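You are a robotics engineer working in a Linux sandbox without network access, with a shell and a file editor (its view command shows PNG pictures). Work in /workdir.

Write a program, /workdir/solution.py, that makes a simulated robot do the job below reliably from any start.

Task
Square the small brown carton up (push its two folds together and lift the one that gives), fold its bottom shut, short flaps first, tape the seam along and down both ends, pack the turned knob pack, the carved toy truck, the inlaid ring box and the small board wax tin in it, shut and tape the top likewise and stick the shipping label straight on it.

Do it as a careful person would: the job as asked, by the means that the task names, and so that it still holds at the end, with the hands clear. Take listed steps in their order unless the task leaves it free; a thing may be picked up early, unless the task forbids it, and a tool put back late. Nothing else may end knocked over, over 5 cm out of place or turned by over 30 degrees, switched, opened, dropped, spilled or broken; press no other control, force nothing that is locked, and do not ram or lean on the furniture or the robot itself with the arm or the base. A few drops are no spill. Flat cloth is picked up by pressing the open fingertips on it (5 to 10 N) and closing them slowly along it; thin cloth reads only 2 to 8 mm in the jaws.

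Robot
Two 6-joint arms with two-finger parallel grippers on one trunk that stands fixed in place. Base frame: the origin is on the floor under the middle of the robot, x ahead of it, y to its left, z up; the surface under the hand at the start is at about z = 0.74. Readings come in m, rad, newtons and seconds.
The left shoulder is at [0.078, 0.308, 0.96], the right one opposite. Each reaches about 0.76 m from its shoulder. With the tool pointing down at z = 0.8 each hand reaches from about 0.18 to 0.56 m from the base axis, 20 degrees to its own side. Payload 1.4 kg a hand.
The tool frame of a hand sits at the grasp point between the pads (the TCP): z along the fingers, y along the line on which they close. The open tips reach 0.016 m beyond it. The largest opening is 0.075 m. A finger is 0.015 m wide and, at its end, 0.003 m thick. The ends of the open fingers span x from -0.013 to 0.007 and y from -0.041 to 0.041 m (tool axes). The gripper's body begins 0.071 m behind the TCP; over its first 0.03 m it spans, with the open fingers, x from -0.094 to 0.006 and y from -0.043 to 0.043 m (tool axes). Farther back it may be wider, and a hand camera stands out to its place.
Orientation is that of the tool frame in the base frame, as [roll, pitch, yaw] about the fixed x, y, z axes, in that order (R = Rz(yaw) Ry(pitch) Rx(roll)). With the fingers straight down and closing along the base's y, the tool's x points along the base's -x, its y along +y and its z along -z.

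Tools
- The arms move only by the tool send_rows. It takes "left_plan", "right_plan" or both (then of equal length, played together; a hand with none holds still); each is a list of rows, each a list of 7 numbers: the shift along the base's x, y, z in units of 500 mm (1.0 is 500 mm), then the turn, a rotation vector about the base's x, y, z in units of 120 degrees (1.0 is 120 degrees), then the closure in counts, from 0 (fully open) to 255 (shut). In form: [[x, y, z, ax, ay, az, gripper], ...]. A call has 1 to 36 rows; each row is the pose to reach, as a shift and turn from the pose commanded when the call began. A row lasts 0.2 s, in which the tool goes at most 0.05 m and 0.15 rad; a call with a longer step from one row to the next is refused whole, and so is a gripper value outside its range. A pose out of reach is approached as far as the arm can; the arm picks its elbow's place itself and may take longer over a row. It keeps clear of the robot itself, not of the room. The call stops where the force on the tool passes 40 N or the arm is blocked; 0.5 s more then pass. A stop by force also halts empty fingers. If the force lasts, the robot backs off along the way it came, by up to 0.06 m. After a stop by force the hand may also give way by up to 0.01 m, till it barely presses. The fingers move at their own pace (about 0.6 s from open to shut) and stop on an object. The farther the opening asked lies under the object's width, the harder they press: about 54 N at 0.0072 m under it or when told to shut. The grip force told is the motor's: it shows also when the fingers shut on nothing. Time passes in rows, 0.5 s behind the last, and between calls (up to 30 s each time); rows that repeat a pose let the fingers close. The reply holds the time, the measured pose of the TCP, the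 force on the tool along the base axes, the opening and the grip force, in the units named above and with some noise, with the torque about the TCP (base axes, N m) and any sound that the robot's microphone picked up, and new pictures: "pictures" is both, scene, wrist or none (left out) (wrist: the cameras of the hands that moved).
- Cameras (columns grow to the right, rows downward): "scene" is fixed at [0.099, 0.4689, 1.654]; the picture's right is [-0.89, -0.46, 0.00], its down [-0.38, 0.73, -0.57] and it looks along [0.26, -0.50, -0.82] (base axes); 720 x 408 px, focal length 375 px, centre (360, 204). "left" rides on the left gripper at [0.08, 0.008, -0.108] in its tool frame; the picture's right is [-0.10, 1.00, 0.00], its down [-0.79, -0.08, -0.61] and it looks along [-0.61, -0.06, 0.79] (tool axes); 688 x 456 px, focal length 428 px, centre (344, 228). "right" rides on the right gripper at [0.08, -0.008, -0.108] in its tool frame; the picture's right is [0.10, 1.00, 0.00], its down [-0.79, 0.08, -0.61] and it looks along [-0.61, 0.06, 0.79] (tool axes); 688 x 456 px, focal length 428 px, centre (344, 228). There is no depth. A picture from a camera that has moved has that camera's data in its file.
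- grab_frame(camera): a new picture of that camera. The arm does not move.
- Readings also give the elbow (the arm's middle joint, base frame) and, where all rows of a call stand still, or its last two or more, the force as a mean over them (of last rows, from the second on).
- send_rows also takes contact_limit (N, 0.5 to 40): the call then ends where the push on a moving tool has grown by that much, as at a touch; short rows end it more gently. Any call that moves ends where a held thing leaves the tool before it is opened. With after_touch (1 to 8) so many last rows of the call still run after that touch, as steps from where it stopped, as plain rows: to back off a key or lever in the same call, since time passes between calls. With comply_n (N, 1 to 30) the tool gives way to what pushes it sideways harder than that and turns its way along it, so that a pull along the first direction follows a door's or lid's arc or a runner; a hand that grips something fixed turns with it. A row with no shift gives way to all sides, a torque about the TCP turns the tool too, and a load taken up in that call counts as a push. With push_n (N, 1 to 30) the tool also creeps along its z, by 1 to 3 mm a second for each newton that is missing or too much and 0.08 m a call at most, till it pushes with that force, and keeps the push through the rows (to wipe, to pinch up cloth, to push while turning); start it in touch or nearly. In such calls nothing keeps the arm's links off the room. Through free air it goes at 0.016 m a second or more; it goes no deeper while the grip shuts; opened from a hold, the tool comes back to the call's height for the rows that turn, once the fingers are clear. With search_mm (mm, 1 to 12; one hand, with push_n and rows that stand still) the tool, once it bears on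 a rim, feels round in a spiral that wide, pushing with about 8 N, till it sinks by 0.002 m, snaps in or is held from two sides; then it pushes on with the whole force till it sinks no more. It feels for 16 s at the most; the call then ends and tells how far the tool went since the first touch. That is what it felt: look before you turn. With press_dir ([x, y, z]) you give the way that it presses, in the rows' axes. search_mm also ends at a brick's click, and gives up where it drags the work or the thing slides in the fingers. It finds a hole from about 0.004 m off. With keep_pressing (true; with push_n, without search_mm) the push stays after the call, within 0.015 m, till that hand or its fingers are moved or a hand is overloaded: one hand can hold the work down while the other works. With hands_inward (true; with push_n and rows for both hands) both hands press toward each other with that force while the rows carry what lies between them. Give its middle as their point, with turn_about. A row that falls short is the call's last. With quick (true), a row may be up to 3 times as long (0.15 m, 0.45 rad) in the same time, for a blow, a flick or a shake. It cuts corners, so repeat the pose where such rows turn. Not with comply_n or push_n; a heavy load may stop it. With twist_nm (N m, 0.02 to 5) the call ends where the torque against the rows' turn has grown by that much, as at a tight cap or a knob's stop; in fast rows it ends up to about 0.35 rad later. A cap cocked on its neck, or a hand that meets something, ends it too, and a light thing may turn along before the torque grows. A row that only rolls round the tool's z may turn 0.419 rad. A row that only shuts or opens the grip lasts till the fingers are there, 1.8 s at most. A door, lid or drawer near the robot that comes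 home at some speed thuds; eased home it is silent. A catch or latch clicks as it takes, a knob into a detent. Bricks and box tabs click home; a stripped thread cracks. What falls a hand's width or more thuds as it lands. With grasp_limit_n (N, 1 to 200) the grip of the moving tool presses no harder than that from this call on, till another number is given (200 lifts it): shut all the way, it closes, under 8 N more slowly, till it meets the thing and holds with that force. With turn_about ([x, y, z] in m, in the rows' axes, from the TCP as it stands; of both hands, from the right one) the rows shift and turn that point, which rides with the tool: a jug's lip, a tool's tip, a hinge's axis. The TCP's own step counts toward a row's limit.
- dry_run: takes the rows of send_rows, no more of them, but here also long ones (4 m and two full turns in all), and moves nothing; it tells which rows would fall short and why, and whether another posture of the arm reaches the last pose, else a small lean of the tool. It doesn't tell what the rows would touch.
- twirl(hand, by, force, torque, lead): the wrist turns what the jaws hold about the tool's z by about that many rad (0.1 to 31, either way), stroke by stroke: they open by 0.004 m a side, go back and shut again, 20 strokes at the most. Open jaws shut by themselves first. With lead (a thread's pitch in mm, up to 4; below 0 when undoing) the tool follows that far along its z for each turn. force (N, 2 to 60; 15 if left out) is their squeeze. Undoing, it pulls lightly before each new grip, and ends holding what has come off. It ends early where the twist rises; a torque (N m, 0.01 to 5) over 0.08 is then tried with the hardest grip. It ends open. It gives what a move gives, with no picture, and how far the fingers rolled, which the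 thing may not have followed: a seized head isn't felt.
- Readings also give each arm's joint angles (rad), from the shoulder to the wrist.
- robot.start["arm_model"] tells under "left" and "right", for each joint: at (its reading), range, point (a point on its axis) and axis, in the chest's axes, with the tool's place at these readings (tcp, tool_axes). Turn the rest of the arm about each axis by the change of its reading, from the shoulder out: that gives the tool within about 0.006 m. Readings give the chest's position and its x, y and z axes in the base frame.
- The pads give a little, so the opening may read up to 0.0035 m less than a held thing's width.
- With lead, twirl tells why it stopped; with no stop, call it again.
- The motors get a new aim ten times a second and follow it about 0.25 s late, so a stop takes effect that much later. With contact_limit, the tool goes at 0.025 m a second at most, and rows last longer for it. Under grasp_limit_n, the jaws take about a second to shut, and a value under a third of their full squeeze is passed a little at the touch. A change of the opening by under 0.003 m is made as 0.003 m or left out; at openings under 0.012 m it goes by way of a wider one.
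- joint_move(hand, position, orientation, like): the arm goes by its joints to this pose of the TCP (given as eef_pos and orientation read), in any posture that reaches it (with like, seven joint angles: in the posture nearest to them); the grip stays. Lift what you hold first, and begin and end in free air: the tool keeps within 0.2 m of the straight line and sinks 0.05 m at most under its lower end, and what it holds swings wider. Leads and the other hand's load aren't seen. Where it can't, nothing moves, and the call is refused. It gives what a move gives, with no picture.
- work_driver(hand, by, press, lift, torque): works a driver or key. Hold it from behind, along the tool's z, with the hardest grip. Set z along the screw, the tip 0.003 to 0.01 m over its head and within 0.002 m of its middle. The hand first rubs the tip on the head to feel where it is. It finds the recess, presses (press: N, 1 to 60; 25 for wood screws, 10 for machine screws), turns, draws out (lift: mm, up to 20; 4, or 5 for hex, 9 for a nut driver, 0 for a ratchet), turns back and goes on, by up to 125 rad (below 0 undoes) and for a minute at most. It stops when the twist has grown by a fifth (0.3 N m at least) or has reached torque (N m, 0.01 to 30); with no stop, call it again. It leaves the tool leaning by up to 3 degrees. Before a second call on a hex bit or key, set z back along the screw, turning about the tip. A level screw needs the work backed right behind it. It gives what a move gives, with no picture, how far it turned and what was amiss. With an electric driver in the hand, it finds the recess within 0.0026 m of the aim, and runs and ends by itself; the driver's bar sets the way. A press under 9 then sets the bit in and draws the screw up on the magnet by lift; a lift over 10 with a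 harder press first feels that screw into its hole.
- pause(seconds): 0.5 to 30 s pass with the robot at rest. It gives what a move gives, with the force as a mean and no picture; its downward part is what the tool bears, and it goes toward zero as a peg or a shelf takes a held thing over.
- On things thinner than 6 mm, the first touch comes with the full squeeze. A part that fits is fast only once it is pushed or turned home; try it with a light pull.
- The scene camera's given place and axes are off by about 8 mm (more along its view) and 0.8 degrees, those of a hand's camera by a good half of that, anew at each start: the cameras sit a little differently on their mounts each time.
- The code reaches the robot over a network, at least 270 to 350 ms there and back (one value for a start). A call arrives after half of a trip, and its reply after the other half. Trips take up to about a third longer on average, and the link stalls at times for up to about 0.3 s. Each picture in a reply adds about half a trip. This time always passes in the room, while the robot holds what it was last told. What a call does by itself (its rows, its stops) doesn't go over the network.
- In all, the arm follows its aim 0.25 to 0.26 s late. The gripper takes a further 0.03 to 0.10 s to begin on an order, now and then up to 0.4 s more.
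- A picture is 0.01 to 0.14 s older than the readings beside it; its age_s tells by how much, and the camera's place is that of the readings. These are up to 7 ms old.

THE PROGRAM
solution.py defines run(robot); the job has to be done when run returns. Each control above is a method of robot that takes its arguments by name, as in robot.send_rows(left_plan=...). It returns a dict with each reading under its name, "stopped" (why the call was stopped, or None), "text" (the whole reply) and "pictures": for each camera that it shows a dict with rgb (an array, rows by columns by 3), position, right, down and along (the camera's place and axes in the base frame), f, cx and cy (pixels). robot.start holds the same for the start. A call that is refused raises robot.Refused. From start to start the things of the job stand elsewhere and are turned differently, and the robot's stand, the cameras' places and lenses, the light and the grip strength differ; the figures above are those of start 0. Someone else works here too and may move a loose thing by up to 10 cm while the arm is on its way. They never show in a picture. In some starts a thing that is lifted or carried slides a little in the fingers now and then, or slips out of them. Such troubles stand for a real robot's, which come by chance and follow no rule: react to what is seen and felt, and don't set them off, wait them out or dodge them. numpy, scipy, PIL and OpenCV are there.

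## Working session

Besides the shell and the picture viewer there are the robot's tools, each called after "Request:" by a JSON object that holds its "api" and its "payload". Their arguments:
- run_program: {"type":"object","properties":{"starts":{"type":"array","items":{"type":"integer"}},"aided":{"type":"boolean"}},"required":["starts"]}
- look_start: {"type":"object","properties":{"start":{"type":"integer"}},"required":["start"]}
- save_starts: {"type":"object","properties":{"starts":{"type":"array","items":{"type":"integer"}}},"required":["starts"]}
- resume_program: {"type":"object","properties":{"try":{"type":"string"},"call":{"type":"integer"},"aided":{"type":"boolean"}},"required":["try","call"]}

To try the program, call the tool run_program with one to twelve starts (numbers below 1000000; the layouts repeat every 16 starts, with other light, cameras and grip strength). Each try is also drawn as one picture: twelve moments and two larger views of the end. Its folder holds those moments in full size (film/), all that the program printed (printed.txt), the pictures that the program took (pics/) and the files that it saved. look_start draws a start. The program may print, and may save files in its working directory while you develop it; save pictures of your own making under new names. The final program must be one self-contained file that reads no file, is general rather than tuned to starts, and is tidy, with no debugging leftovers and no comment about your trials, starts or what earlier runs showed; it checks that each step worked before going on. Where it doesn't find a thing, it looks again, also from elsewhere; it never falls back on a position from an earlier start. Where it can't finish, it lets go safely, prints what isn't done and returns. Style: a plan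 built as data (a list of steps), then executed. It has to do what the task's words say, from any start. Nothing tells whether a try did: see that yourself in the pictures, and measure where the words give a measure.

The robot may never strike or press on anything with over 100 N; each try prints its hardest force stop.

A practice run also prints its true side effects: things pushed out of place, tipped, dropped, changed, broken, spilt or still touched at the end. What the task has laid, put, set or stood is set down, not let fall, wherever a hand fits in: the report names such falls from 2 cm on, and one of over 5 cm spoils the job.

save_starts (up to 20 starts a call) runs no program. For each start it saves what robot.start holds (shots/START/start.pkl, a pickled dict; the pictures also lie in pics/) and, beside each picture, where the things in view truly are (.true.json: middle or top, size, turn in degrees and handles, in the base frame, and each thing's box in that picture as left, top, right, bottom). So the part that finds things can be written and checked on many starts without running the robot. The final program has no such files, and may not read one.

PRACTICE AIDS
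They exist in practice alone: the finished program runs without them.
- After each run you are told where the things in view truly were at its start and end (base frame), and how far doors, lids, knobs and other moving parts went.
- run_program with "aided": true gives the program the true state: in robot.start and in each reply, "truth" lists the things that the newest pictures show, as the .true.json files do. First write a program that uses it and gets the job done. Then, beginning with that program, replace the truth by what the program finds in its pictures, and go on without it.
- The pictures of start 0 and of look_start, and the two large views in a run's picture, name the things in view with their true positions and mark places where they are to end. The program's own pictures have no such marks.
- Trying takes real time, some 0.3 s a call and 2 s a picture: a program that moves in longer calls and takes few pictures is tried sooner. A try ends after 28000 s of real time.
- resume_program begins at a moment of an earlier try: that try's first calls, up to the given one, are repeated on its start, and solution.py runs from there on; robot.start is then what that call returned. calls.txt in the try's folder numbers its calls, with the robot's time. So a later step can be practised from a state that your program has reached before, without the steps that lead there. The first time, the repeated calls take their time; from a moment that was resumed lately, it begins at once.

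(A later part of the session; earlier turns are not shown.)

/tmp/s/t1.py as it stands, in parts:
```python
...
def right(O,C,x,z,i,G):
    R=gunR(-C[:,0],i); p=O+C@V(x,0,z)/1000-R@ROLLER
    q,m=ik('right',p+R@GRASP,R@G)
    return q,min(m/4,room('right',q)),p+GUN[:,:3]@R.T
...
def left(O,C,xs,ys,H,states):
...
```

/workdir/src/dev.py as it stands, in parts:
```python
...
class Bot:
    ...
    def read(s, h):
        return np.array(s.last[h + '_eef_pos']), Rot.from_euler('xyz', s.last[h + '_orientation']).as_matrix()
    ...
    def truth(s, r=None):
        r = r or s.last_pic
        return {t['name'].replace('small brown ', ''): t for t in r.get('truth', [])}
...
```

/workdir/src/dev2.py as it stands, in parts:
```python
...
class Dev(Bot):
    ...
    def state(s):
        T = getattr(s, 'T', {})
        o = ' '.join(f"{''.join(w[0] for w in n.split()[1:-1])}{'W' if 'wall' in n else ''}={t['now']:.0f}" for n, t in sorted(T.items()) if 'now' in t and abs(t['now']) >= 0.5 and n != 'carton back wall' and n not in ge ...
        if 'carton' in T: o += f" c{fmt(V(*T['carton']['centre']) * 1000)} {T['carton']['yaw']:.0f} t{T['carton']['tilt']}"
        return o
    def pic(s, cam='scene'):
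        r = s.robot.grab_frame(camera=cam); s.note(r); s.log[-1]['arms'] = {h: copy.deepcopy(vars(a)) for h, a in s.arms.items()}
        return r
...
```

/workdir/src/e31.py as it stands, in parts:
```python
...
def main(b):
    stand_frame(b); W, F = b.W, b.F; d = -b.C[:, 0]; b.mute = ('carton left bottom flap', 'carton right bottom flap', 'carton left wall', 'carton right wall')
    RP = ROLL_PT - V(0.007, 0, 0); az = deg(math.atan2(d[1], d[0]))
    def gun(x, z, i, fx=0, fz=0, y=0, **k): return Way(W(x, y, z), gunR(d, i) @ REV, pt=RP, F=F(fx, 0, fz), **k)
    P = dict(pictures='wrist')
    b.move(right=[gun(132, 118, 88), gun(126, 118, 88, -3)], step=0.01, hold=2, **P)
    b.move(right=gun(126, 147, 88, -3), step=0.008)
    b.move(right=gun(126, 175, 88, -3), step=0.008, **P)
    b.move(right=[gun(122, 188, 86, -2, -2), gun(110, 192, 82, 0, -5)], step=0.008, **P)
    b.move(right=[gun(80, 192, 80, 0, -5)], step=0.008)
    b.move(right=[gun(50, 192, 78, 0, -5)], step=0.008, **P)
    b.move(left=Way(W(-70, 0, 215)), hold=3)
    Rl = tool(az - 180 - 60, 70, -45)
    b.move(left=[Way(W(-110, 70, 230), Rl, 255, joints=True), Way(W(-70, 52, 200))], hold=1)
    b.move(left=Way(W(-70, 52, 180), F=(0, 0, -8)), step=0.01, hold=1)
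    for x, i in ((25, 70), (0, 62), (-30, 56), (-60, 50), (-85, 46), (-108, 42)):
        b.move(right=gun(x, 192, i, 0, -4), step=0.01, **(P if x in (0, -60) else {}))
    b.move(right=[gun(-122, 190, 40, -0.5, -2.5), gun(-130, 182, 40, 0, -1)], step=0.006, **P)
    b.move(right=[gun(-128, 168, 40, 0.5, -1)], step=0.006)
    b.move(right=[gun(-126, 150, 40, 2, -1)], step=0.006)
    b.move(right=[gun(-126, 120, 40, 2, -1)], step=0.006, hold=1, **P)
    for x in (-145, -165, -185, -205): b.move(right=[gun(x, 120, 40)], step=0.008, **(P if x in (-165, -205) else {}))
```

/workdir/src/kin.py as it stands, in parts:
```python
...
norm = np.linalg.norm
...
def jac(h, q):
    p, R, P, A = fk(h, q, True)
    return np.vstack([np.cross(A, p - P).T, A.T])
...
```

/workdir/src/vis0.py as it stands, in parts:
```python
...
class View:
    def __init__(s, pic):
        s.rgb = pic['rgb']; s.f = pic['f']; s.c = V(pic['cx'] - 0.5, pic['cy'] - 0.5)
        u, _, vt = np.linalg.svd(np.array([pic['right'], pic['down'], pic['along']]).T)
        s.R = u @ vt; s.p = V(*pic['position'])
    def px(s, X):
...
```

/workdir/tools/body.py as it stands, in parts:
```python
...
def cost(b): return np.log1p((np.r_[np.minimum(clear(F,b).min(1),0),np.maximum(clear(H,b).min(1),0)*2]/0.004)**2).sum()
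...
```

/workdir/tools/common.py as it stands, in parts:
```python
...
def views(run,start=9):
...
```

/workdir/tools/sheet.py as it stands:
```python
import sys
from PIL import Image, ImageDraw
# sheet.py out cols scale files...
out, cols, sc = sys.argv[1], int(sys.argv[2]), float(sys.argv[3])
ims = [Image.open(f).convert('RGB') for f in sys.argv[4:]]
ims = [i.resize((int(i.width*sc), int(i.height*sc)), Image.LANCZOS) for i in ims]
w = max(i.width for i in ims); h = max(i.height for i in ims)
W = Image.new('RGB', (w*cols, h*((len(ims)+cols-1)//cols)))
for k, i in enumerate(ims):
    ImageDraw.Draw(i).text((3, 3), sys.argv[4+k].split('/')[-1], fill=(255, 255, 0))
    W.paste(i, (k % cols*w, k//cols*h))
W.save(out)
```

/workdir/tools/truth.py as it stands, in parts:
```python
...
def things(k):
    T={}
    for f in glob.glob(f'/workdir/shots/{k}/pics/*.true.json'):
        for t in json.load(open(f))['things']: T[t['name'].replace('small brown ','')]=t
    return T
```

View /workdir/pics/a.png

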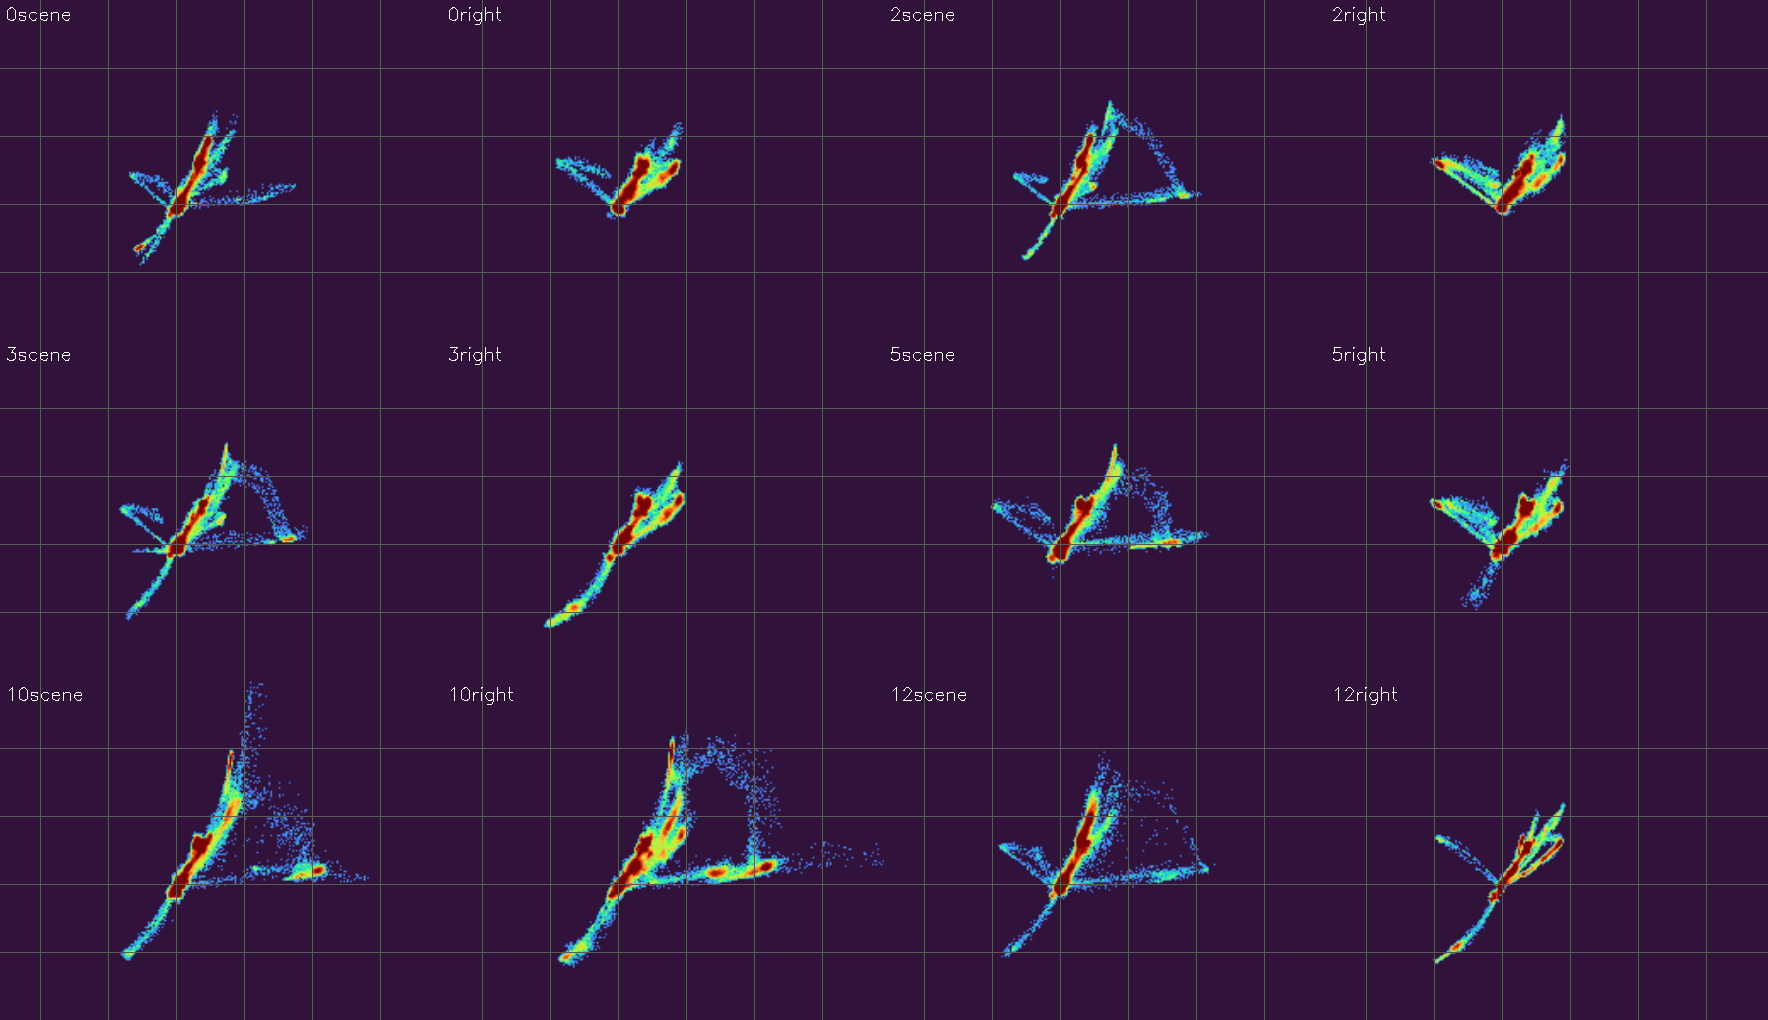

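```bash
cd /workdir; mkdir -p fin; cat > fin/a_kin.py <<'E'
"""Squares up a flat carton, shuts and tapes its bottom, packs it, shuts and tapes its top and labels it.

The work is listed in PLAN at the end of the file. Lengths are metres in the base frame. Places on a
thing are millimetres in that thing's Frame, and angles that are written out are degrees.
"""
import copy
import itertools
import math

import cv2
import numpy as np
from numpy.linalg import norm
from scipy.optimize import least_squares
from scipy.sparse.csgraph import dijkstra
from scipy.spatial.transform import Rotation

rad, deg = math.radians, math.degrees


class Trouble(Exception):
    """A step cannot go on."""


# ---------------------------------------------------------------- geometry

def V(*a): return np.array(a, float)
def unit(v): return np.asarray(v, float) / norm(v)
def rotv(v): return cv2.Rodrigues(np.asarray(v, float))[0]
def logR(R): return Rotation.from_matrix(R).as_rotvec()
def sin(a): return math.sin(rad(a))
def cos(a): return math.cos(rad(a))
def heading(v): return deg(math.atan2(v[1], v[0]))
def wrap(a, period=360): return (a + period / 2) % period - period / 2
def Rx(a): c, s = cos(a), sin(a); return np.array([[1, 0, 0], [0, c, -s], [0, s, c]])
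def Ry(a): c, s = cos(a), sin(a); return np.array([[c, 0, s], [0, 1, 0], [-s, 0, c]])
def Rz(a): c, s = cos(a), sin(a); return np.array([[c, -s, 0], [s, c, 0], [0, 0, 1]])


TABLE = 0.74
ZERO, UP, LEVEL = V(0, 0, 0), V(0, 0, 1), np.eye(3)
DOWN = np.diag(V(-1, 1, -1))
SIGNS = np.array(list(itertools.product((-1, 1), repeat=3)), float)


class Frame:
    """A place and a turn. Called with millimetres along its axes, it gives that point in the base frame."""

    def __init__(self, origin, R): self.origin, self.R = V(*origin), R
    def __call__(self, x=0, y=0, z=0): return self.origin + self.R @ V(x, y, z) / 1000
    def along(self, x=0, y=0, z=0): return self.R @ V(x, y, z)
    def local(self, p): return (p - self.origin) @ self.R * 1000
    def box(self, middle, size, turn=LEVEL): return self(*middle), self.R @ turn, V(*size) / 2000
    def spot(self): return V(*self.origin[:2], heading(self.R[:, 0]))


def on_table(x, y, yaw=0): return Frame((x, y, TABLE), Rz(yaw))


def corners(boxes):
    """The eight corners of each box. A box is its middle, its axes and its half sizes."""
    return np.array([c + (SIGNS * h) @ A.T for c, A, h in boxes])


def outside(X, half):
    """The signed distance of points from a box about the origin."""
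    d = np.abs(X) - half
    return np.sqrt((np.maximum(d, 0) ** 2).sum(-1)) + np.minimum(d.max(-1), 0)


def distance(X, boxes):
    """How far each point stays from the nearest of the boxes."""
    if not boxes: return np.ones(len(X))
    c, A, h = map(np.array, zip(*boxes))
    return outside((X - c[:, None]) @ A, h[:, None]).min(0)


def skin(boxes, gap=0.025):
    """Points along the edges of boxes."""
    return np.vstack([np.linspace(C[i], C[j], int(norm(C[i] - C[j]) / gap) + 2) for C in corners(boxes) for i, j in EDGES])


EDGES = [(i, j) for i in range(8) for j in range(i) if bin(i ^ j).count('1') == 1]

# ---------------------------------------------------------------- the arms

HANDS = ('left', 'right')
SIDE = {'left': 1, 'right': -1}
OTHER = {'left': 'right', 'right': 'left'}
Q_LOW = V(-2.583, -1.536, 0.035, -1.536, 0.035, -2.059)
Q_HIGH = V(3.019, 2.059, 3.054, 1.536, 3.107, 2.059)
UPPER, FORE, FORE_UP, WRIST = 0.264, math.hypot(0.245, 0.06), math.atan2(0.06, 0.245), 0.074
WRIST_TO_TCP = V(0.044, 0, 0.1663)
TIP = V(-0.002, 0, 0.016)                       # the end of the shut fingers, in the tool frame
STIFF = V(65, 65, 65, 12, 10, 10)               # N m per rad by which a joint trails its aim
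DRAG = V(4.5, 10, 8.5, 7.5, 6, 7) / 1000        # rad by which friction holds a joint back
SHELF = (V(-0.1, 0, 0.8335), LEVEL, V(0.265, 0.42, 0.0115))
MAST = (V(-0.3, 0, 0.8), LEVEL, V(0.268, 0.074, 0.45))
HULL = np.array([[-44, 0, -125, 33], [-44, 0, -85, 30], [-80, 0, -85, 15], [0, 0, -85, 12], [-44, 30, -85, 15],
                 [-44, -30, -85, 15], [80, 0, -108, 20], [40, 0, -120, 8], [-20, 0, -40, 15], [0, 0, 10, 4]]) / 1000


def shoulder(hand): return V(0.06, 0.3 * SIDE[hand], 0.96)


def tool(az=0, tilt=0, roll=0):
    """The tool leaning by tilt from straight down so that it points towards az, then rolled."""
    return Rz(az) @ Ry(-tilt) @ DOWN @ Rz(roll)


def chain(hand, q):
    """The tool's place and turn, and a point on each joint's axis with that axis."""
    s, base = SIDE[hand], shoulder(hand)
    Z = Rz(-s * deg(q[0])); start = base + Z[:, 0] * 0.02
    elbow = start + Z @ V(math.sin(q[1]), 0, math.cos(q[1])) * UPPER
    a = q[1] + q[2] - math.pi / 2
    wrist = elbow + Z @ V(math.cos(a - FORE_UP), 0, -math.sin(a - FORE_UP)) * FORE
    A = Z @ Ry(deg(a + q[3]) - 90); B = A @ Rx(s * (deg(q[4]) - 90)); R = B @ Rz(s * deg(q[5])) @ DOWN
    ball = wrist - A[:, 2] * WRIST
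    return (ball + R @ WRIST_TO_TCP, R, np.array([base, start, elbow, wrist, ball, ball]),
            np.array([V(0, 0, -s), Z[:, 1], Z[:, 1], Z[:, 1], s * A[:, 0], s * B[:, 2]]))


def fk(hand, q): return chain(hand, q)[:2]


def jacobian(hand, q, pt=ZERO):
    """How the tool point pt moves with each joint."""
    p, R, points, axes = chain(hand, q)
    return np.cross(axes, p + R @ pt - points).T


def ik(hand, p, R):
    """Joint angles, and the margin in rad to the nearest limit (negative: out of reach)."""
    s = SIDE[hand]; w = p - R @ WRIST_TO_TCP - shoulder(hand)
    yaw = math.atan2(w[1], w[0]); M = Rz(-deg(yaw)) @ R @ DOWN
    swing = -math.asin(max(-1, min(1, M[1, 2]))); pitch = math.atan2(M[0, 2], M[2, 2])
    x = math.hypot(w[0], w[1]) - 0.02 + WRIST * math.sin(pitch); z = w[2] + WRIST * math.cos(pitch)
    d = math.hypot(x, z)
    bend = math.acos(max(-1, min(1, (d * d - UPPER ** 2 - FORE ** 2) / (2 * UPPER * FORE))))
    lift = math.atan2(x, z) - math.atan2(FORE * math.sin(bend), UPPER + FORE * math.cos(bend))
    q = V(-s * yaw, lift, bend + FORE_UP, pitch - lift - bend - FORE_UP + math.pi, s * swing + math.pi / 2,
          s * math.atan2(M[1, 0], M[1, 1]))
    return q, min((q - Q_LOW).min(), (Q_HIGH - q).min(), (UPPER + FORE - d - 0.01) * 6)


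def balls(hand, q):
    """The arm as balls: their middles and radii."""
    p, R, P, _ = chain(hand, q)
    arm = [P[2], (P[2] + P[3]) / 2, 0.25 * P[2] + 0.75 * P[3], P[3], P[4]]
    return np.vstack([arm, p + HULL[:, :3] @ R.T]), np.r_[0.04, 0.03, 0.03, 0.035, 0.035, HULL[:, 3]]


def room(hand, X, r):
    """How far an arm's balls stay from the robot's own body, beyond the gap that the robot keeps."""
    post = outside(X - shoulder(hand) + UP * 0.08, UP * 0.08) - 0.057
    return (np.minimum(distance(X, [SHELF, MAST]), post) - r).min() - 0.015


def apart(X, r, Y, s):
    """How far two arms' balls stay from each other, beyond the gap that the robot keeps."""
    return (norm(X[:, None] - Y, axis=2) - r[:, None] - s).min() - 0.045


def finger_points(gap, side):
    """Points on the skin of one finger, in the tool frame."""
    P = []
    for back in (0, 10, 20, 32, 44, 56, 70, 87):
        flare = min(3 + 0.18 * min(back, 20) + 0.65 * max(back - 20, 0), 30)
        for x in np.linspace(-max(9, 8 + back * 0.98), 6, 2 + back // 20):
            P += [(x, side * (gap * 500 + y), 16 - back) for y in (0, flare)]
    return np.array(P) / 1000


PALM = np.array([(x, y, z) for z in (-71, -101) for x in np.linspace(-94, 6, 6) for y in (-43, -22, 0, 22, 43)]
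                + [(-44 + 31 * cos(a), 31 * sin(a), z) for z in (-120, -145, -170) for a in range(0, 360, 45)]
                + [(x, 0, -128 + x / 8) for x in (0, 20, 40, 60)]
                + [(80 + x, y, -108 + z) for x in (-18, 18) for y in (-22, 22) for z in (-22, 8)]) / 1000
FINGER, FINGER_SIDE = np.vstack([finger_points(0, -1), finger_points(0, 1)]), np.repeat((-1, 1), len(finger_points(0, 1)))


def hand_points(gap):
    """Points on the skin of a hand, in the tool frame."""
    return np.vstack([FINGER + np.outer(FINGER_SIDE, V(0, gap / 2, 0)), PALM])


def counts(gap):
    """The closure that gives this opening, in mm."""
    return int(round(np.interp(gap, (0, 16.6, 27, 40, 45.6, 51, 61, 75), (255, 200, 160, 120, 100, 80, 50, 0))))

E
cat > fin/b_bot.py <<'E'
# ---------------------------------------------------------------- moving

class Way:
    """A waypoint: the tool point pt at p, the tool turned to R, the fingers gap mm open, exerting the force F at pt.

    None keeps what is. With joints, the way there is straight in joint angles rather than in space.
    """

    def __init__(self, p=None, R=None, gap=None, F=ZERO, pt=TIP, joints=False):
        self.p, self.R, self.gap, self.F, self.pt, self.joints = p, R, gap, V(*F), pt, joints

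    def but(self, **changes):
        other = copy.copy(self); vars(other).update(changes)
        return other

    def back(self, mm, up=0):
        """The same, drawn back along the tool and raised, without force."""
        return self.but(p=self.p + (UP * up - self.R[:, 2] * mm) / 1000, F=ZERO)

    def solve(self, hand): return ik(hand, self.p - self.R @ self.pt, self.R)


def joint_way(hand, q, gap=None): return Way(*fk(hand, q), gap, pt=ZERO, joints=True)


class Arm:
    """One arm: where it is meant to be, and the aim that puts it there in spite of soft joints and friction."""

    def __init__(self, hand, reply):
        self.hand = hand
        self.offset = np.zeros(6)       # true joint angles less the readings
        self.load = None                # where a held weight acts, in the tool frame, and that weight
        self.held = np.zeros((0, 3))    # points on a held thing, in the tool frame
        self.take(reply); self.reset()
        self.opening = 75 if self.gap > 70 else 0

    def take(self, reply):
        self.read = V(*reply[self.hand + '_eef_pos']), Rotation.from_euler('xyz', reply[self.hand + '_orientation']).as_matrix()
        self.q_read = ik(self.hand, *self.read)[0]
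        self.gap = reply[self.hand + '_finger_gap'] * 1000

    def reset(self):
        self.sent, self.q = self.read, self.q_read + self.offset
        self.slip, self.trim, self.push = np.zeros((3, 6))

    def pose(self, pt=TIP):
        p, R = fk(self.hand, self.q_read + self.offset)
        return p + R @ pt, R

    def goal(self, pt=TIP):
        p, R = fk(self.hand, self.q)
        return Way(p + R @ pt, R, pt=pt)

    def give(self, q, pt, F): return jacobian(self.hand, q, pt).T @ F / STIFF

    def exerts(self, pt=TIP):
        """The force that the hand exerts at pt, from how far the joints trail their aim."""
        q = self.q_read + self.offset
        trail = ik(self.hand, *self.sent)[0] - self.q_read - self.slip * DRAG
        if self.load: trail -= self.give(q, self.load[0], UP * self.load[1])
        return np.linalg.lstsq(jacobian(self.hand, q, pt).T / (STIFF * DRAG)[:, None], trail / DRAG, rcond=None)[0]

    def solve(self, p, R, pt):
        q = ik(self.hand, p - R @ pt, R)[0]
        if norm(fk(self.hand, q)[0] + R @ pt - p) > 1e-4 or (q - self.offset < Q_LOW).any() or (q - self.offset > Q_HIGH).any():
            raise Trouble(f'the {self.hand} arm cannot reach {np.round(p, 3)}')
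        return q

    def ends(self, way):
        now = self.goal(way.pt)
        return now.p, now.R, now.p if way.p is None else way.p, now.R if way.R is None else way.R

    def count(self, way, step, turn):
        p0, R0, p1, R1 = self.ends(way)
        joints = abs(self.solve(p1, R1, way.pt) - self.q).max()
        return math.ceil(max(norm(p1 - p0) * 1000 / step, norm(logR(R1 @ R0.T)) / turn, joints / turn, 1) - 1e-6)

    def rows(self, way, n):
        p0, R0, p1, R1 = self.ends(way); turn = logR(R1 @ R0.T)
        q0, q1 = self.q, self.solve(p1, R1, way.pt)
        push0, push1 = self.push, self.give(q1, way.pt, way.F)
        if way.gap is not None: self.opening = way.gap
        rows = []
        for k in np.arange(1, n + 1) / n:
            q = q0 + (q1 - q0) * k if way.joints else self.solve(p0 + (p1 - p0) * k, rotv(turn * k) @ R0, way.pt)
            self.slip = np.clip(self.slip + (q - self.q) / 0.003, -1, 1)
            self.trim = self.trim * np.exp(-abs(q - self.q) / 0.015)
            self.q, self.push = q, push0 + (push1 - push0) * k
            aim = q - self.offset + self.slip * DRAG + self.push + self.trim
            if self.load: aim += self.give(q, self.load[0], UP * self.load[1])
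            rows.append((*fk(self.hand, np.clip(aim, Q_LOW + 0.003, Q_HIGH - 0.003)), counts(self.opening)))
        return rows


def clearance(hand, q, points, boxes, other=None):
    """How far an arm stays from the table and the boxes; the robot's own parts count with a 15 mm bonus."""
    p, R = fk(hand, q); X, r = balls(hand, q); P = p + points @ R.T
    own = min(room(hand, X, r), apart(X, r, *other) if other else 1)
    return min(own + 0.015, P[:, 2].min() - TABLE, distance(P, boxes).min(), (distance(X[:5], boxes) - r[:5]).min())


class Bot:
    """Both arms, and the calls that move them."""

    def __init__(self, robot):
        self.robot, self.reply = robot, robot.start
        self.arms = {hand: Arm(hand, robot.start) for hand in HANDS}
        self.left, self.right = self.arms.values()
        self.rng = np.random.default_rng(0)

    def call(self, name, **args):
        self.reply = getattr(self.robot, name)(**args)
        if 'left_eef_pos' in self.reply:
            for arm in self.arms.values(): arm.take(self.reply)
        return self.reply

    def move(self, ways, step=30, turn=0.12, hold=0, **options):
        """Plays each hand's waypoints together, in rows of step mm. False where the robot stopped them."""
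        ways = {self.arms[h]: w if isinstance(w, list) else [w] for h, w in ways.items()}
        rows, before = {a: [] for a in ways}, {a: dict(vars(a)) for a in ways}
        try:
            for k in range(max(map(len, ways.values()))):
                now = {a: w[k] for a, w in ways.items() if k < len(w)}
                n = max(a.count(w, step, turn) for a, w in now.items())
                for a in ways: rows[a] += a.rows(now[a], n) if a in now else rows[a][-1:] * n
        except Trouble:
            for a in ways: vars(a).update(before[a])
            raise
        short = [{a: (*a.sent, 0) for a in ways}]
        for row in zip(*rows.values()):
            pairs = {a: (p0, R0, p - p0, logR(R @ R0.T), grip) for (a, (p0, R0, _)), (p, R, grip) in zip(short[-1].items(), row)}
            n = math.ceil(max(max(norm(d) / 0.048, norm(t) / 0.145, 0.001) for _, _, d, t, _ in pairs.values()))
            short += [{a: (p + d * j / n, rotv(t * j / n) @ R, grip) for a, (p, R, d, t, grip) in pairs.items()} for j in range(1, n + 1)]
        short = short[1:] + short[-1:] * hold
        for k in range(0, len(short), 36):
            part = short[k:k + 36]
            plans = {a.hand + '_plan': [[*map(float, (p - a.sent[0]) / 0.5), *map(float, logR(R @ a.sent[1].T) / rad(120)), grip]
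                                        for p, R, grip in (row[a] for row in part)] for a in ways}
            self.call('send_rows', **plans, **options)
            if self.reply['stopped'] or 'out of reach' in self.reply['text']:
                for a in self.arms.values() if self.reply['stopped'] else ways: a.reset()
                return False
            for a in ways: a.sent = part[-1][a][:2]
        return True

    def settle(self, *hands, within=1.5, tries=2):
        """Takes out what is left between goal and readings, in free air."""
        for _ in range(tries):
            off = [a for a in map(self.arms.get, hands) if norm(a.pose()[0] - a.goal().p) > within / 1000]
            if not off: return
            for a in off:
                miss = a.q - a.q_read - a.offset
                miss *= abs(miss) > 0.002
                slip = np.where(miss == 0, a.slip, np.sign(miss))
                a.trim, a.slip = a.trim + miss * (0.5 + 0.5 * (slip * a.slip > 0.5)), slip
            self.move({a.hand: Way() for a in off}, hold=1)

    def route(self, hand, goal, gap, boxes, wanted=0.025):
        """Joint postures that lead a hand to the posture goal, clear of the boxes and of the other arm."""
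        arm = self.arms[hand]; other = balls(OTHER[hand], self.arms[OTHER[hand]].q)
        points = np.vstack([hand_points(gap / 1000), hand_points(arm.opening / 1000)[:len(FINGER)], arm.held])
        ends = [(fk(hand, q), clearance(hand, q, points, boxes, other)) for q in (arm.q, goal)]

        def free(q):
            p = fk(hand, q)[0]
            need = min([wanted] + [c - 0.004 + 0.15 * norm(p - p0) for (p0, _), c in ends])
            return clearance(hand, q, points, boxes, other) > need

        def open_between(a, b): return all(map(free, np.linspace(a, b, int(abs(b - a).max() / 0.045) + 3)[1:-1]))

        if open_between(arm.q, goal): return [goal]
        nodes, blocked, passed = [arm.q, goal], set(), set()
        for spread in (0.03, 0.08, 0.15, 0.25):
            for _ in range(40):
                (p, R), _ = ends[self.rng.integers(2)]
                k = self.rng.uniform(0.3, 1.5) * spread
                q, margin = ik(hand, p + (UP - R[:, 2] * self.rng.uniform() + self.rng.normal(size=3) * 0.5) * k,
                               rotv(self.rng.normal(size=3) * k * 2) @ R)
                for q in (q, q + (goal - arm.q) * self.rng.uniform(-0.6, 0.6) * (self.rng.random(6) < 0.5)):
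                    if margin > 0.08 and (q > Q_LOW + 0.08).all() and (q < Q_HIGH - 0.08).all() and free(q): nodes.append(q)
            Q = np.array(nodes); cost = norm((Q[:, None] - Q) * V(1, 1, 1, 0.6, 0.6, 0.4), axis=2) + 0.1
            for _ in range(120):
                for i, j in blocked: cost[i, j] = cost[j, i] = 0
                length, came = dijkstra(cost, indices=1, return_predecessors=True)
                if np.isinf(length[0]): break
                path = [0]
                while path[-1] != 1: path.append(came[path[-1]])
                for edge in zip(path, path[1:]):
                    if edge not in passed and not open_between(*Q[list(edge)]): blocked.add(edge); break
                    passed.add(edge)
                else:
                    return list(Q[path[1:]])
        raise Trouble(f'the {hand} hand finds no free way')

    def travel(self, hand, way, boxes, turn=0.13, **options):
        """Takes a hand through free air to a waypoint."""
        arm = self.arms[hand]; gap = arm.opening if way.gap is None else way.gap
        path = self.route(hand, arm.solve(way.p, way.R, way.pt), gap, boxes)
        if not self.move({hand: [joint_way(hand, q, gap) for q in path]}, step=45, turn=turn, hold=1, **options):
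            raise Trouble(f'the {hand} hand was stopped on its way')

E
cat > fin/c_things.py <<'E'
# ---------------------------------------------------------------- the things

BOARD, FLAP = 3.5, 75.5                 # the card's thickness and a flap's length, mm
LENGTH, WIDTH, HEIGHT = 220, 150, 101   # the carton inside, mm
GOODS = {'knob pack': (80, 48, 36), 'toy truck': (92, 44, 38), 'ring box': (52, 52, 38), 'wax tin': (56, 56, 30)}
FEEDER = (120, 118, 75)
ROLL, ROLLER = V(40, 8, 29), V(151, -52, 29)    # the tape roll's and the roller's middles in the gun's frame


def panels(frame, skew, upper, lower):
    """The carton's twelve panels as boxes, about the middle of its walls: x along the seam, z along the tube.

    Walls and flaps go round from the long wall at -y; a flap is 0 degrees open and 90 shut.
    """
    slant = V(cos(skew), sin(skew), 0) * WIDTH / 2; long = V(LENGTH / 2, 0, 0)
    folds = [-long - slant, long - slant, long + slant, -long + slant]; boxes = []
    for k in range(4):
        a, b = folds[k], folds[(k + 1) % 4]
        width = norm(b - a); u = (b - a) / width; inward = V(-u[1], u[0], 0)
        half = HEIGHT / 2 - BOARD * (k % 2)
        boxes.append(frame.box((a + b - inward * BOARD) / 2, (width, BOARD, 2 * half), np.c_[u, inward, UP]))
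        for end, angle in ((1, upper[k]), (-1, lower[k])):
            out, under = UP * end * cos(angle) + inward * sin(angle), inward * cos(angle) - UP * end * sin(angle)
            boxes.append(frame.box((a + b + out * FLAP - under * BOARD) / 2 + UP * end * half,
                                   (width - 2 * BOARD, BOARD, FLAP), np.c_[u, under, out]))
    return boxes


class Carton:
    """The carton's state. Its frame lies on the table: under the lower long wall's middle while the carton
    lies (the upper end then points along -y), and under the carton's middle while it stands."""

    def __init__(self, spot, lying=True, skew=2, upper=(0, 0, 0, 0), lower=(0, 0, 0, 0)):
        self.spot, self.lying, self.skew, self.upper, self.lower = V(*spot), lying, skew, V(*upper), V(*lower)

    def but(self, **changes): return Carton(**{**vars(self), **changes})

    @property
    def frame(self): return on_table(*self.spot)

    @property
    def rim(self):
        """The height of the long flaps' upper hinges while it stands, mm."""
        return HEIGHT + (BOARD if self.lower.min() > 45 else FLAP)

    @property
    def middle(self):
        at = self.frame
        if self.lying: return Frame(at(WIDTH / 2 * cos(self.skew), 0, BOARD + WIDTH / 2 * sin(self.skew)), at.R @ Rx(90))
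        return Frame(at(0, 0, self.rim - HEIGHT / 2), at.R)

    def boxes(self): return panels(self.middle, self.skew, self.upper, self.lower)


def shape(name, spot):
    """A thing's boxes where it stands at spot (x, y and yaw)."""
    at = on_table(*spot)
    if name == 'gun':
        return [at.box(ROLL, (110, 110, 58)), at.box((-85, -18, 27), (140, 30, 34)), at.box((125, -35, 29), (80, 60, 58))]
    if name == 'feeder': return [at.box((0, 0, 37.5), FEEDER), at.box((0, -70, 75), (76, 26, 2))]
    if name == 'leaflet': return [at.box((95, 0, 125), (100, 440, 330), Ry(20))]
    return [at.box((0, 0, GOODS[name][2] / 2), GOODS[name])]

E
cat > fin/d_see.py <<'E'
# ---------------------------------------------------------------- seeing

HUES = {    # range of hue in degrees, and range of colour strength
    'card': (50, 74, 0.2, 0.6), 'ring box': (22, 48, 0.24, 0.9), 'red': (-12, 16, 0.45, 3), 'orange': (52, 80, 0.62, 3),
    'wax tin': (120, 178, 0.18, 3), 'knob pack': (200, 265, 0.25, 3)}


def whiteness(rgb):
    """The colour of the table in a picture: that of its bluest part."""
    pixels = rgb[::3, ::3].reshape(-1, 3).astype(float)
    bright = pixels[(pixels[:, 2] >= np.percentile(pixels[:, 2], 85)) & (pixels.max(1) < 250)]
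    return np.median(bright if len(bright) else pixels, 0) + 2


def grown(mask, pixels): return cv2.dilate(mask.astype('uint8'), np.ones((2 * pixels + 1,) * 2, 'uint8')) > 0


class View:
    """A picture, with the place of its camera and the arms as they were read."""

    def __init__(self, camera, picture, arms):
        self.camera, self.rgb, self.f = camera, picture['rgb'], picture['f']
        self.centre = V(picture['cx'] - 0.5, picture['cy'] - 0.5)
        u, _, vt = np.linalg.svd(np.array([picture['right'], picture['down'], picture['along']]).T)
        self.told = self.p, self.R = V(*picture['position']), u @ vt
        self.arms = {hand: (arm.q_read, arm.gap / 1000) for hand, arm in arms.items()}

    def place(self, mount, offsets):
        """Corrects the camera's place by the error of its mount and by the arms' joint offsets."""
        p, R = self.told; R = R @ rotv(mount[3:]); p = p + R @ mount[:3]
        self.offsets = offsets
        if self.camera in HANDS:
            q = self.arms[self.camera][0]
            (p0, R0), (p1, R1) = fk(self.camera, q), fk(self.camera, q + offsets[self.camera])
            p, R = p1 + R1 @ R0.T @ (p - p0), R1 @ R0.T @ R
        self.p, self.R = p, R

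    def develop(self, white):
        """Works out brightness, hue and colour strength against the table's colour, and what the robot hides."""
        rgb = (cv2.GaussianBlur(self.rgb.astype('float32'), (0, 0), 0.7) + 2) / white.astype('float32')
        red, green, blue = np.moveaxis(rgb + 0.01, 2, 0)
        a, b = np.log(red / green), np.log(green / blue)
        self.light, self.strength, self.hue = rgb.max(2), np.hypot(a, b), (np.degrees(np.arctan2(b, a)) + 60) % 360 - 60
        self.brown = np.clip((red - blue) / (red + green + blue + 0.05) / 0.16, 0, 1)
        self.hidden = self.robot_mask()

    def px(self, X):
        v = (np.asarray(X) - self.p) @ self.R
        return v[..., :2] / np.maximum(v[..., 2:], 0.01) * self.f + self.centre

    def ray(self, uv):
        uv = (np.asarray(uv, float) - self.centre) / self.f
        return np.concatenate([uv, np.ones_like(uv[..., :1])], -1) @ self.R.T

    def on_level(self, uv, z):
        d = self.ray(uv)
        return self.p + d * ((z - self.p[2]) / np.minimum(d[..., 2:], -0.01))

    def cover(self, *clouds):
        """The pixels within the outlines of clouds of points."""
        mask = np.zeros(self.rgb.shape[:2], 'uint8')
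        for X in clouds:
            X = X[(X - self.p) @ self.R[:, 2] > 0.02]
            if len(X) > 2: cv2.fillConvexPoly(mask, cv2.convexHull(np.clip(self.px(X), -2e4, 2e4).astype('int32')), 1)
        return mask > 0

    def robot_mask(self):
        clouds, own = [skin([SHELF], 0.05), skin([(V(-0.06, 0, 1.3), LEVEL, V(0.04, 0.04, 0.45))], 0.05)], []
        for hand, (q, gap) in self.arms.items():
            p, R, P, _ = chain(hand, q + self.offsets[hand])
            fingers = [p + finger_points(gap, side) @ R.T for side in (-1, 1)]
            if hand == self.camera:
                own = fingers + [p + PALM[:30] @ R.T]
                continue
            links = [(P[0] - UP * 0.11, P[1], 0.045), (P[1], P[2], 0.04), (P[2], P[3], 0.045), (P[3], P[4], 0.04)]
            clouds += [np.vstack([c + SIGNS * r for c in np.linspace(a, b, 4)]) for a, b, r in links]
            clouds += [p + part @ R.T for part in (PALM[:84], PALM[84:])] + fingers
        return grown(self.cover(*clouds), 4) | grown(self.cover(*own), 12)

    def colour(self, name):
        low, high, weak, strong = HUES[name]
        return (self.hue > low) & (self.hue < high) & (self.strength > weak) & (self.strength < strong) & (self.light > 0.12)

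    def sample(self, field, uv, outside=np.nan):
        uv = uv.astype('float32')
        return cv2.remap(field.astype('float32'), uv[..., 0], uv[..., 1], cv2.INTER_LINEAR, borderValue=outside)

    def card(self):
        """How brown each pixel is; unknown where the robot or a coloured thing is seen."""
        other = (self.strength > 0.25) & (self.light > 0.15) & ((self.hue < 40) | (self.hue > 110) | (self.strength > 0.75))
        return np.where(self.hidden | other, np.nan, self.brown).astype('float32')


def ray_hits(origin, rays, boxes):
    """Whether each ray meets one of the boxes."""
    hit = np.zeros(len(rays), bool)
    for c, A, h in boxes:
        start, d = (origin - c) @ A, rays @ A + 1e-12
        a, b = (-h - start) / d, (h - start) / d
        enter = np.minimum(a, b).max(1)
        hit |= (enter < np.maximum(a, b).min(1)) & (enter > 0)
    return hit


def on_edges(C, marks):
    """The points that marks (box, corner, corner, share of the way) stand for among the corners C."""
    box, i, j = marks[:, :3].astype(int).T
    return C[box, i] * (1 - marks[:, 3:]) + C[box, j] * marks[:, 3:]


def outline(view, boxes, gap=0.008):
    """Marks on the boxes' common outline in a view, and the outward normals there."""
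    C = corners(boxes)
    marks = np.array([(b, i, j, (k + 0.5) / n) for b in range(len(C)) for i, j in EDGES
                      for n in [int(norm(C[b, i] - C[b, j]) / gap)] for k in range(n)])
    X = on_edges(C, marks); uv = view.px(X)
    d = view.px(on_edges(C, marks + V(0, 0, 0, 0.01))) - uv
    n = d[:, ::-1] * V(1, -1) / (norm(d, axis=1)[:, None] + 1e-9)
    a, b, far_a, far_b = (ray_hits(view.p, view.ray(uv + n * k), boxes) for k in (0.15, -0.15, 4, -4))
    good = (a != b) & (far_a == a) & (far_b == b) & ((X - view.p) @ view.R[:, 2] > 0.03)
    n[a] *= -1
    return marks[good], n[good]


def seek(view, field, uv, n, reach, width=3):
    """How far along n the field steps down from 1 to 0, whether it does, and whether it is known there."""
    k = np.arange(-reach - width, reach + width + 1); m = 2 * reach + 1
    profile = view.sample(field, uv[:, None] + n[:, None] * k[:, None])
    drop = sum(profile[:, width - j:width - j + m] - profile[:, width + j:width + j + m] for j in range(1, width + 1)) / width
    known = np.isfinite(drop[:, reach]); drop = np.nan_to_num(drop, nan=-1)
    i = np.argmax(drop - 0.3 * np.abs(k[width:-width]) / reach, 1).clip(1, m - 2)
    a, b, c = (drop[np.arange(len(uv)), i + j] for j in (-1, 0, 1))
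    return i - reach + np.clip(0.5 * (c - a) / np.maximum(2 * b - a - c, 1e-3), -1, 1), (b > 0.45) & (np.minimum(a, c) > 0), known


def fit_outline(views, build, x, spread, reaches, more=lambda x: []):
    """Fits x so that the boxes build(x) lie on the card's outline in the views, x staying within about spread.

    Gives x, the share of the visible outline that then fits, and how well each part of x is known.
    """
    start, fields = x, [v.card() for v in views]
    for reach in reaches:
        boxes = build(x); C = corners(boxes); found = []; seen = 0
        for view, field in zip(views, fields):
            marks, n = outline(view, boxes)
            if not len(marks): continue
            uv = view.px(on_edges(C, marks))
            d, good, known = seek(view, field, uv, n, max(3, int(reach * view.f / norm(view.p - C.mean((0, 1))) / 1000)))
            found.append((view, marks[good], n[good], (uv + n * d[:, None])[good])); seen += known.sum()

        def misses(x):
            C = corners(build(x))
            return np.concatenate([((v.px(on_edges(C, m)) - uv) * n).sum(1) for v, m, n, uv in found] + [more(x), (x - start) / spread])

        fit = least_squares(misses, x, loss='cauchy', f_scale=max(1, reach / 8), max_nfev=6, x_scale=spread)
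        x = fit.x
    build(x)
    fitting = (abs(fit.fun[:sum(len(f[1]) for f in found)]) < 1.8).sum()
    return x, fitting / max(seen, 1), np.sqrt(np.diag(np.linalg.inv(fit.jac.T @ fit.jac + np.diag(0.1 / spread ** 2))))


GRID = np.stack(np.meshgrid(np.arange(0.05, 0.85, 0.004), np.arange(-0.8, 0.5, 0.004), [TABLE], indexing='ij'), -1)[:, :, 0]


def from_above(view, field):
    """A field of a view, as it would lie on the table at the points of GRID; nan where that is not seen."""
    laid = view.sample(np.where(view.hidden, np.nan, field), view.px(GRID))
    return np.where((GRID - view.p) @ view.R[:, 2] > 0.05, laid, np.nan)


def flat_carton(views):
    """The rough spot of the flat carton: the rectangle with the most card in it and the least about it."""
    laid = np.array([from_above(v, v.colour('card') & (v.light > 0.4)) for v in views])
    card = (np.nansum(laid - 0.5, 0) / np.maximum(np.isfinite(laid).sum(0), 1)).astype('float32')
    u, v = np.meshgrid(*[np.arange(-62, 63) * 4.0] * 2, indexing='ij'); best = (-np.inf,)
    for yaw in range(-150, 30, 3):
        d = outside(np.stack([u * cos(yaw) + v * sin(yaw), v * cos(yaw) - u * sin(yaw)], -1), V(185, 126))
        score = cv2.filter2D(card, -1, ((d < 0) - 1.0 * ((d > 0) & (d < 24))).astype('float32'), borderType=cv2.BORDER_CONSTANT)
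        best = max(best, (score.max(), score.argmax(), yaw))
    if best[0] < 1200: return None
    return V(*on_table(*GRID.reshape(-1, 3)[best[1], :2], best[2])(-75)[:2], best[2])


def slots_dark(views, carton):
    """How much darker than the card the slots between the upper flaps look, were the carton lying so."""
    at = carton.frame; dips = []
    for view in views:
        for y in (-110, -90, -70, 70, 90, 110):
            line = view.sample(np.where(view.hidden, np.nan, view.light), view.px([[at(40 + d, y, 10) for d in range(-14, 15)]]))
            if np.isfinite(line).all(): dips.append(1 - line.min() / np.median(line))
    return np.median(dips) if dips else 0


def fingertips(views):
    """Where a hand camera sees its open fingers' ends: pairs of tool point and pixel."""
    view, found = views[0], []
    dark = np.median([v.light for v in views], 0); p, R = fk(view.camera, view.arms[view.camera][0] + view.offsets[view.camera])
    for side in (-1, 1):
        end = V(0.007, side * 0.0393, 0.016); x, y = view.px(p + R @ end).astype(int) - 45
        window = dark[y:y + 100, x:x + 90]
        labels = cv2.connectedComponents((window < 0.5 * np.median(window[:10]) + 0.06).astype('uint8'))[1]
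        rows, columns = np.nonzero((labels == np.bincount(labels[-1], labels[-1] > 0).argmax()) & (labels > 0))
        if len(rows) and rows.min() > 0: found.append((end, V(x + columns[rows < rows.min() + 4].mean(), y + rows.min() - 0.5)))
    return found


class Eyes:
    """The three cameras: the errors of their mounts, and the table's colour in each."""

    def __init__(self, bot):
        self.bot, self.white = bot, {}
        self.mounts = {camera: np.zeros(6) for camera in (*HANDS, 'scene')}

    def place(self, view):
        view.place(self.mounts[view.camera], {hand: arm.offset for hand, arm in self.bot.arms.items()})

    def refresh(self, view):
        self.place(view); view.develop(self.white.get(view.camera, whiteness(view.rgb)))
        return view

    def look(self, camera):
        return self.refresh(View(camera, self.bot.call('grab_frame', camera=camera)['pictures'][camera], self.bot.arms))

    def calibrate(self, views, spot):
        """Finds joint offsets and camera mounts from views of the flat carton. Gives the carton and the fit's share."""
        for camera in self.mounts:
            self.white[camera] = np.median([whiteness(v.rgb) for v in views if v.camera == camera], 0)
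        own = {hand: [self.refresh(v) for v in views if v.camera == hand] for hand in HANDS}
        tips = [(own[hand][0], *pair) for hand in HANDS for pair in fingertips(own[hand])]

        def build(x):
            for k, camera in enumerate(self.mounts): self.mounts[camera] = x[3 + 6 * k:9 + 6 * k]
            self.bot.left.offset, self.bot.right.offset = x[21:27], x[27:]
            for view in views: self.place(view)
            return Carton(x[:3]).boxes()

        def tip_misses(x):
            poses = [fk(v.camera, v.arms[v.camera][0] + v.offsets[v.camera]) for v, _, _ in tips]
            return np.repeat([v.px(p + R @ end) - uv for (v, end, uv), (p, R) in zip(tips, poses)], 8) / 2

        mount = V(3, 3, 5, 7, 7, 7) / 1000
        spread = np.r_[0.03, 0.03, 4, mount, mount, mount * 2.5, [0.02, 0.02, 0.03, 0.04, 0.04, 0.04] * 2]
        x = np.r_[spot, *self.mounts.values(), self.bot.left.offset, self.bot.right.offset]
        x, share, _ = fit_outline(views, build, x, spread, (50, 45, 30, 18, 10, 6, 4), tip_misses)
        for view in views: self.refresh(view)
        for arm in self.bot.arms.values(): arm.q = arm.q_read + arm.offset
        return Carton(x[:3]), share

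E
python3 - <<'E'
exec(''.join(open(f'/workdir/fin/{f}.py').read() for f in('a_kin','b_bot','c_things','d_see')))
import pickle,sys,time;sys.path.insert(0,'/workdir/tools');import truth
class Rb: pass
for k in range(16):
    r=Rb();r.start=pickle.load(open(f'/workdir/shots/{k}/start.pkl','rb'));b=Bot(r);e=Eyes(b)
    vs=[e.refresh(View(c,p,b.arms)) for c,p in r.start['pictures'].items()]
    t=time.time();s=flat_carton([v for v in vs if v.camera!='left']);T=truth.things(k).get('carton')
    print(k,None if s is None else np.round(s,3),T and (T['centre'][:2],T['yaw']),round(time.time()-t,2))
    if k in(3,12):
        for v in vs:
            im=v.rgb.copy();im[v.hidden]=im[v.hidden]//2+V(0,100,0).astype('uint8');cv2.imwrite(f'/tmp/m{k}{v.camera}.png',im[...,::-1])
E
python3 tools/sheet.py pics/a.png 3 0.7 /tmp/m3*.png /tmp/m12*.png
```

```text
0 [  0.51   -0.237 -90.   ] ([0.506, -0.221], -89.0) 0.26
1 [  0.382  -0.209 -96.   ] None 0.26
2 [   0.516   -0.265 -117.   ] ([0.523, -0.255], -116.0) 0.26
3 [  0.304  -0.245 -63.   ] None 0.24
4 [   0.556   -0.231 -120.   ] None 0.24
5 [   0.362   -0.207 -102.   ] ([0.365, -0.21], -100.0) 0.24
6 [  0.419  -0.126 -27.   ] ([0.414, -0.129], -28.0) 0.25
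7 [  0.419  -0.14  -75.   ] ([0.423, -0.136], -75.0) 0.26
8 [  0.494  -0.114 -99.   ] None 0.28
9 [  0.462  -0.138 -99.   ] ([0.464, -0.133], -95.0) 0.28
10 [ 0.447 -0.152  3.   ] ([0.448, -0.163], 2.0) 0.27
11 [  0.33   -0.221 -87.   ] None 0.27
12 [ 0.351 -0.196  0.   ] None 0.27
13 [  0.415  -0.194 -69.   ] ([0.418, -0.194], -73.0) 0.27
14 [  0.326  -0.075 -54.   ] ([0.316, -0.078], -58.0) 0.28
15 [ 4.5e-01 -7.8e-02 -9.9e+01] ([0.437, -0.09], -100.0) 0.27
```

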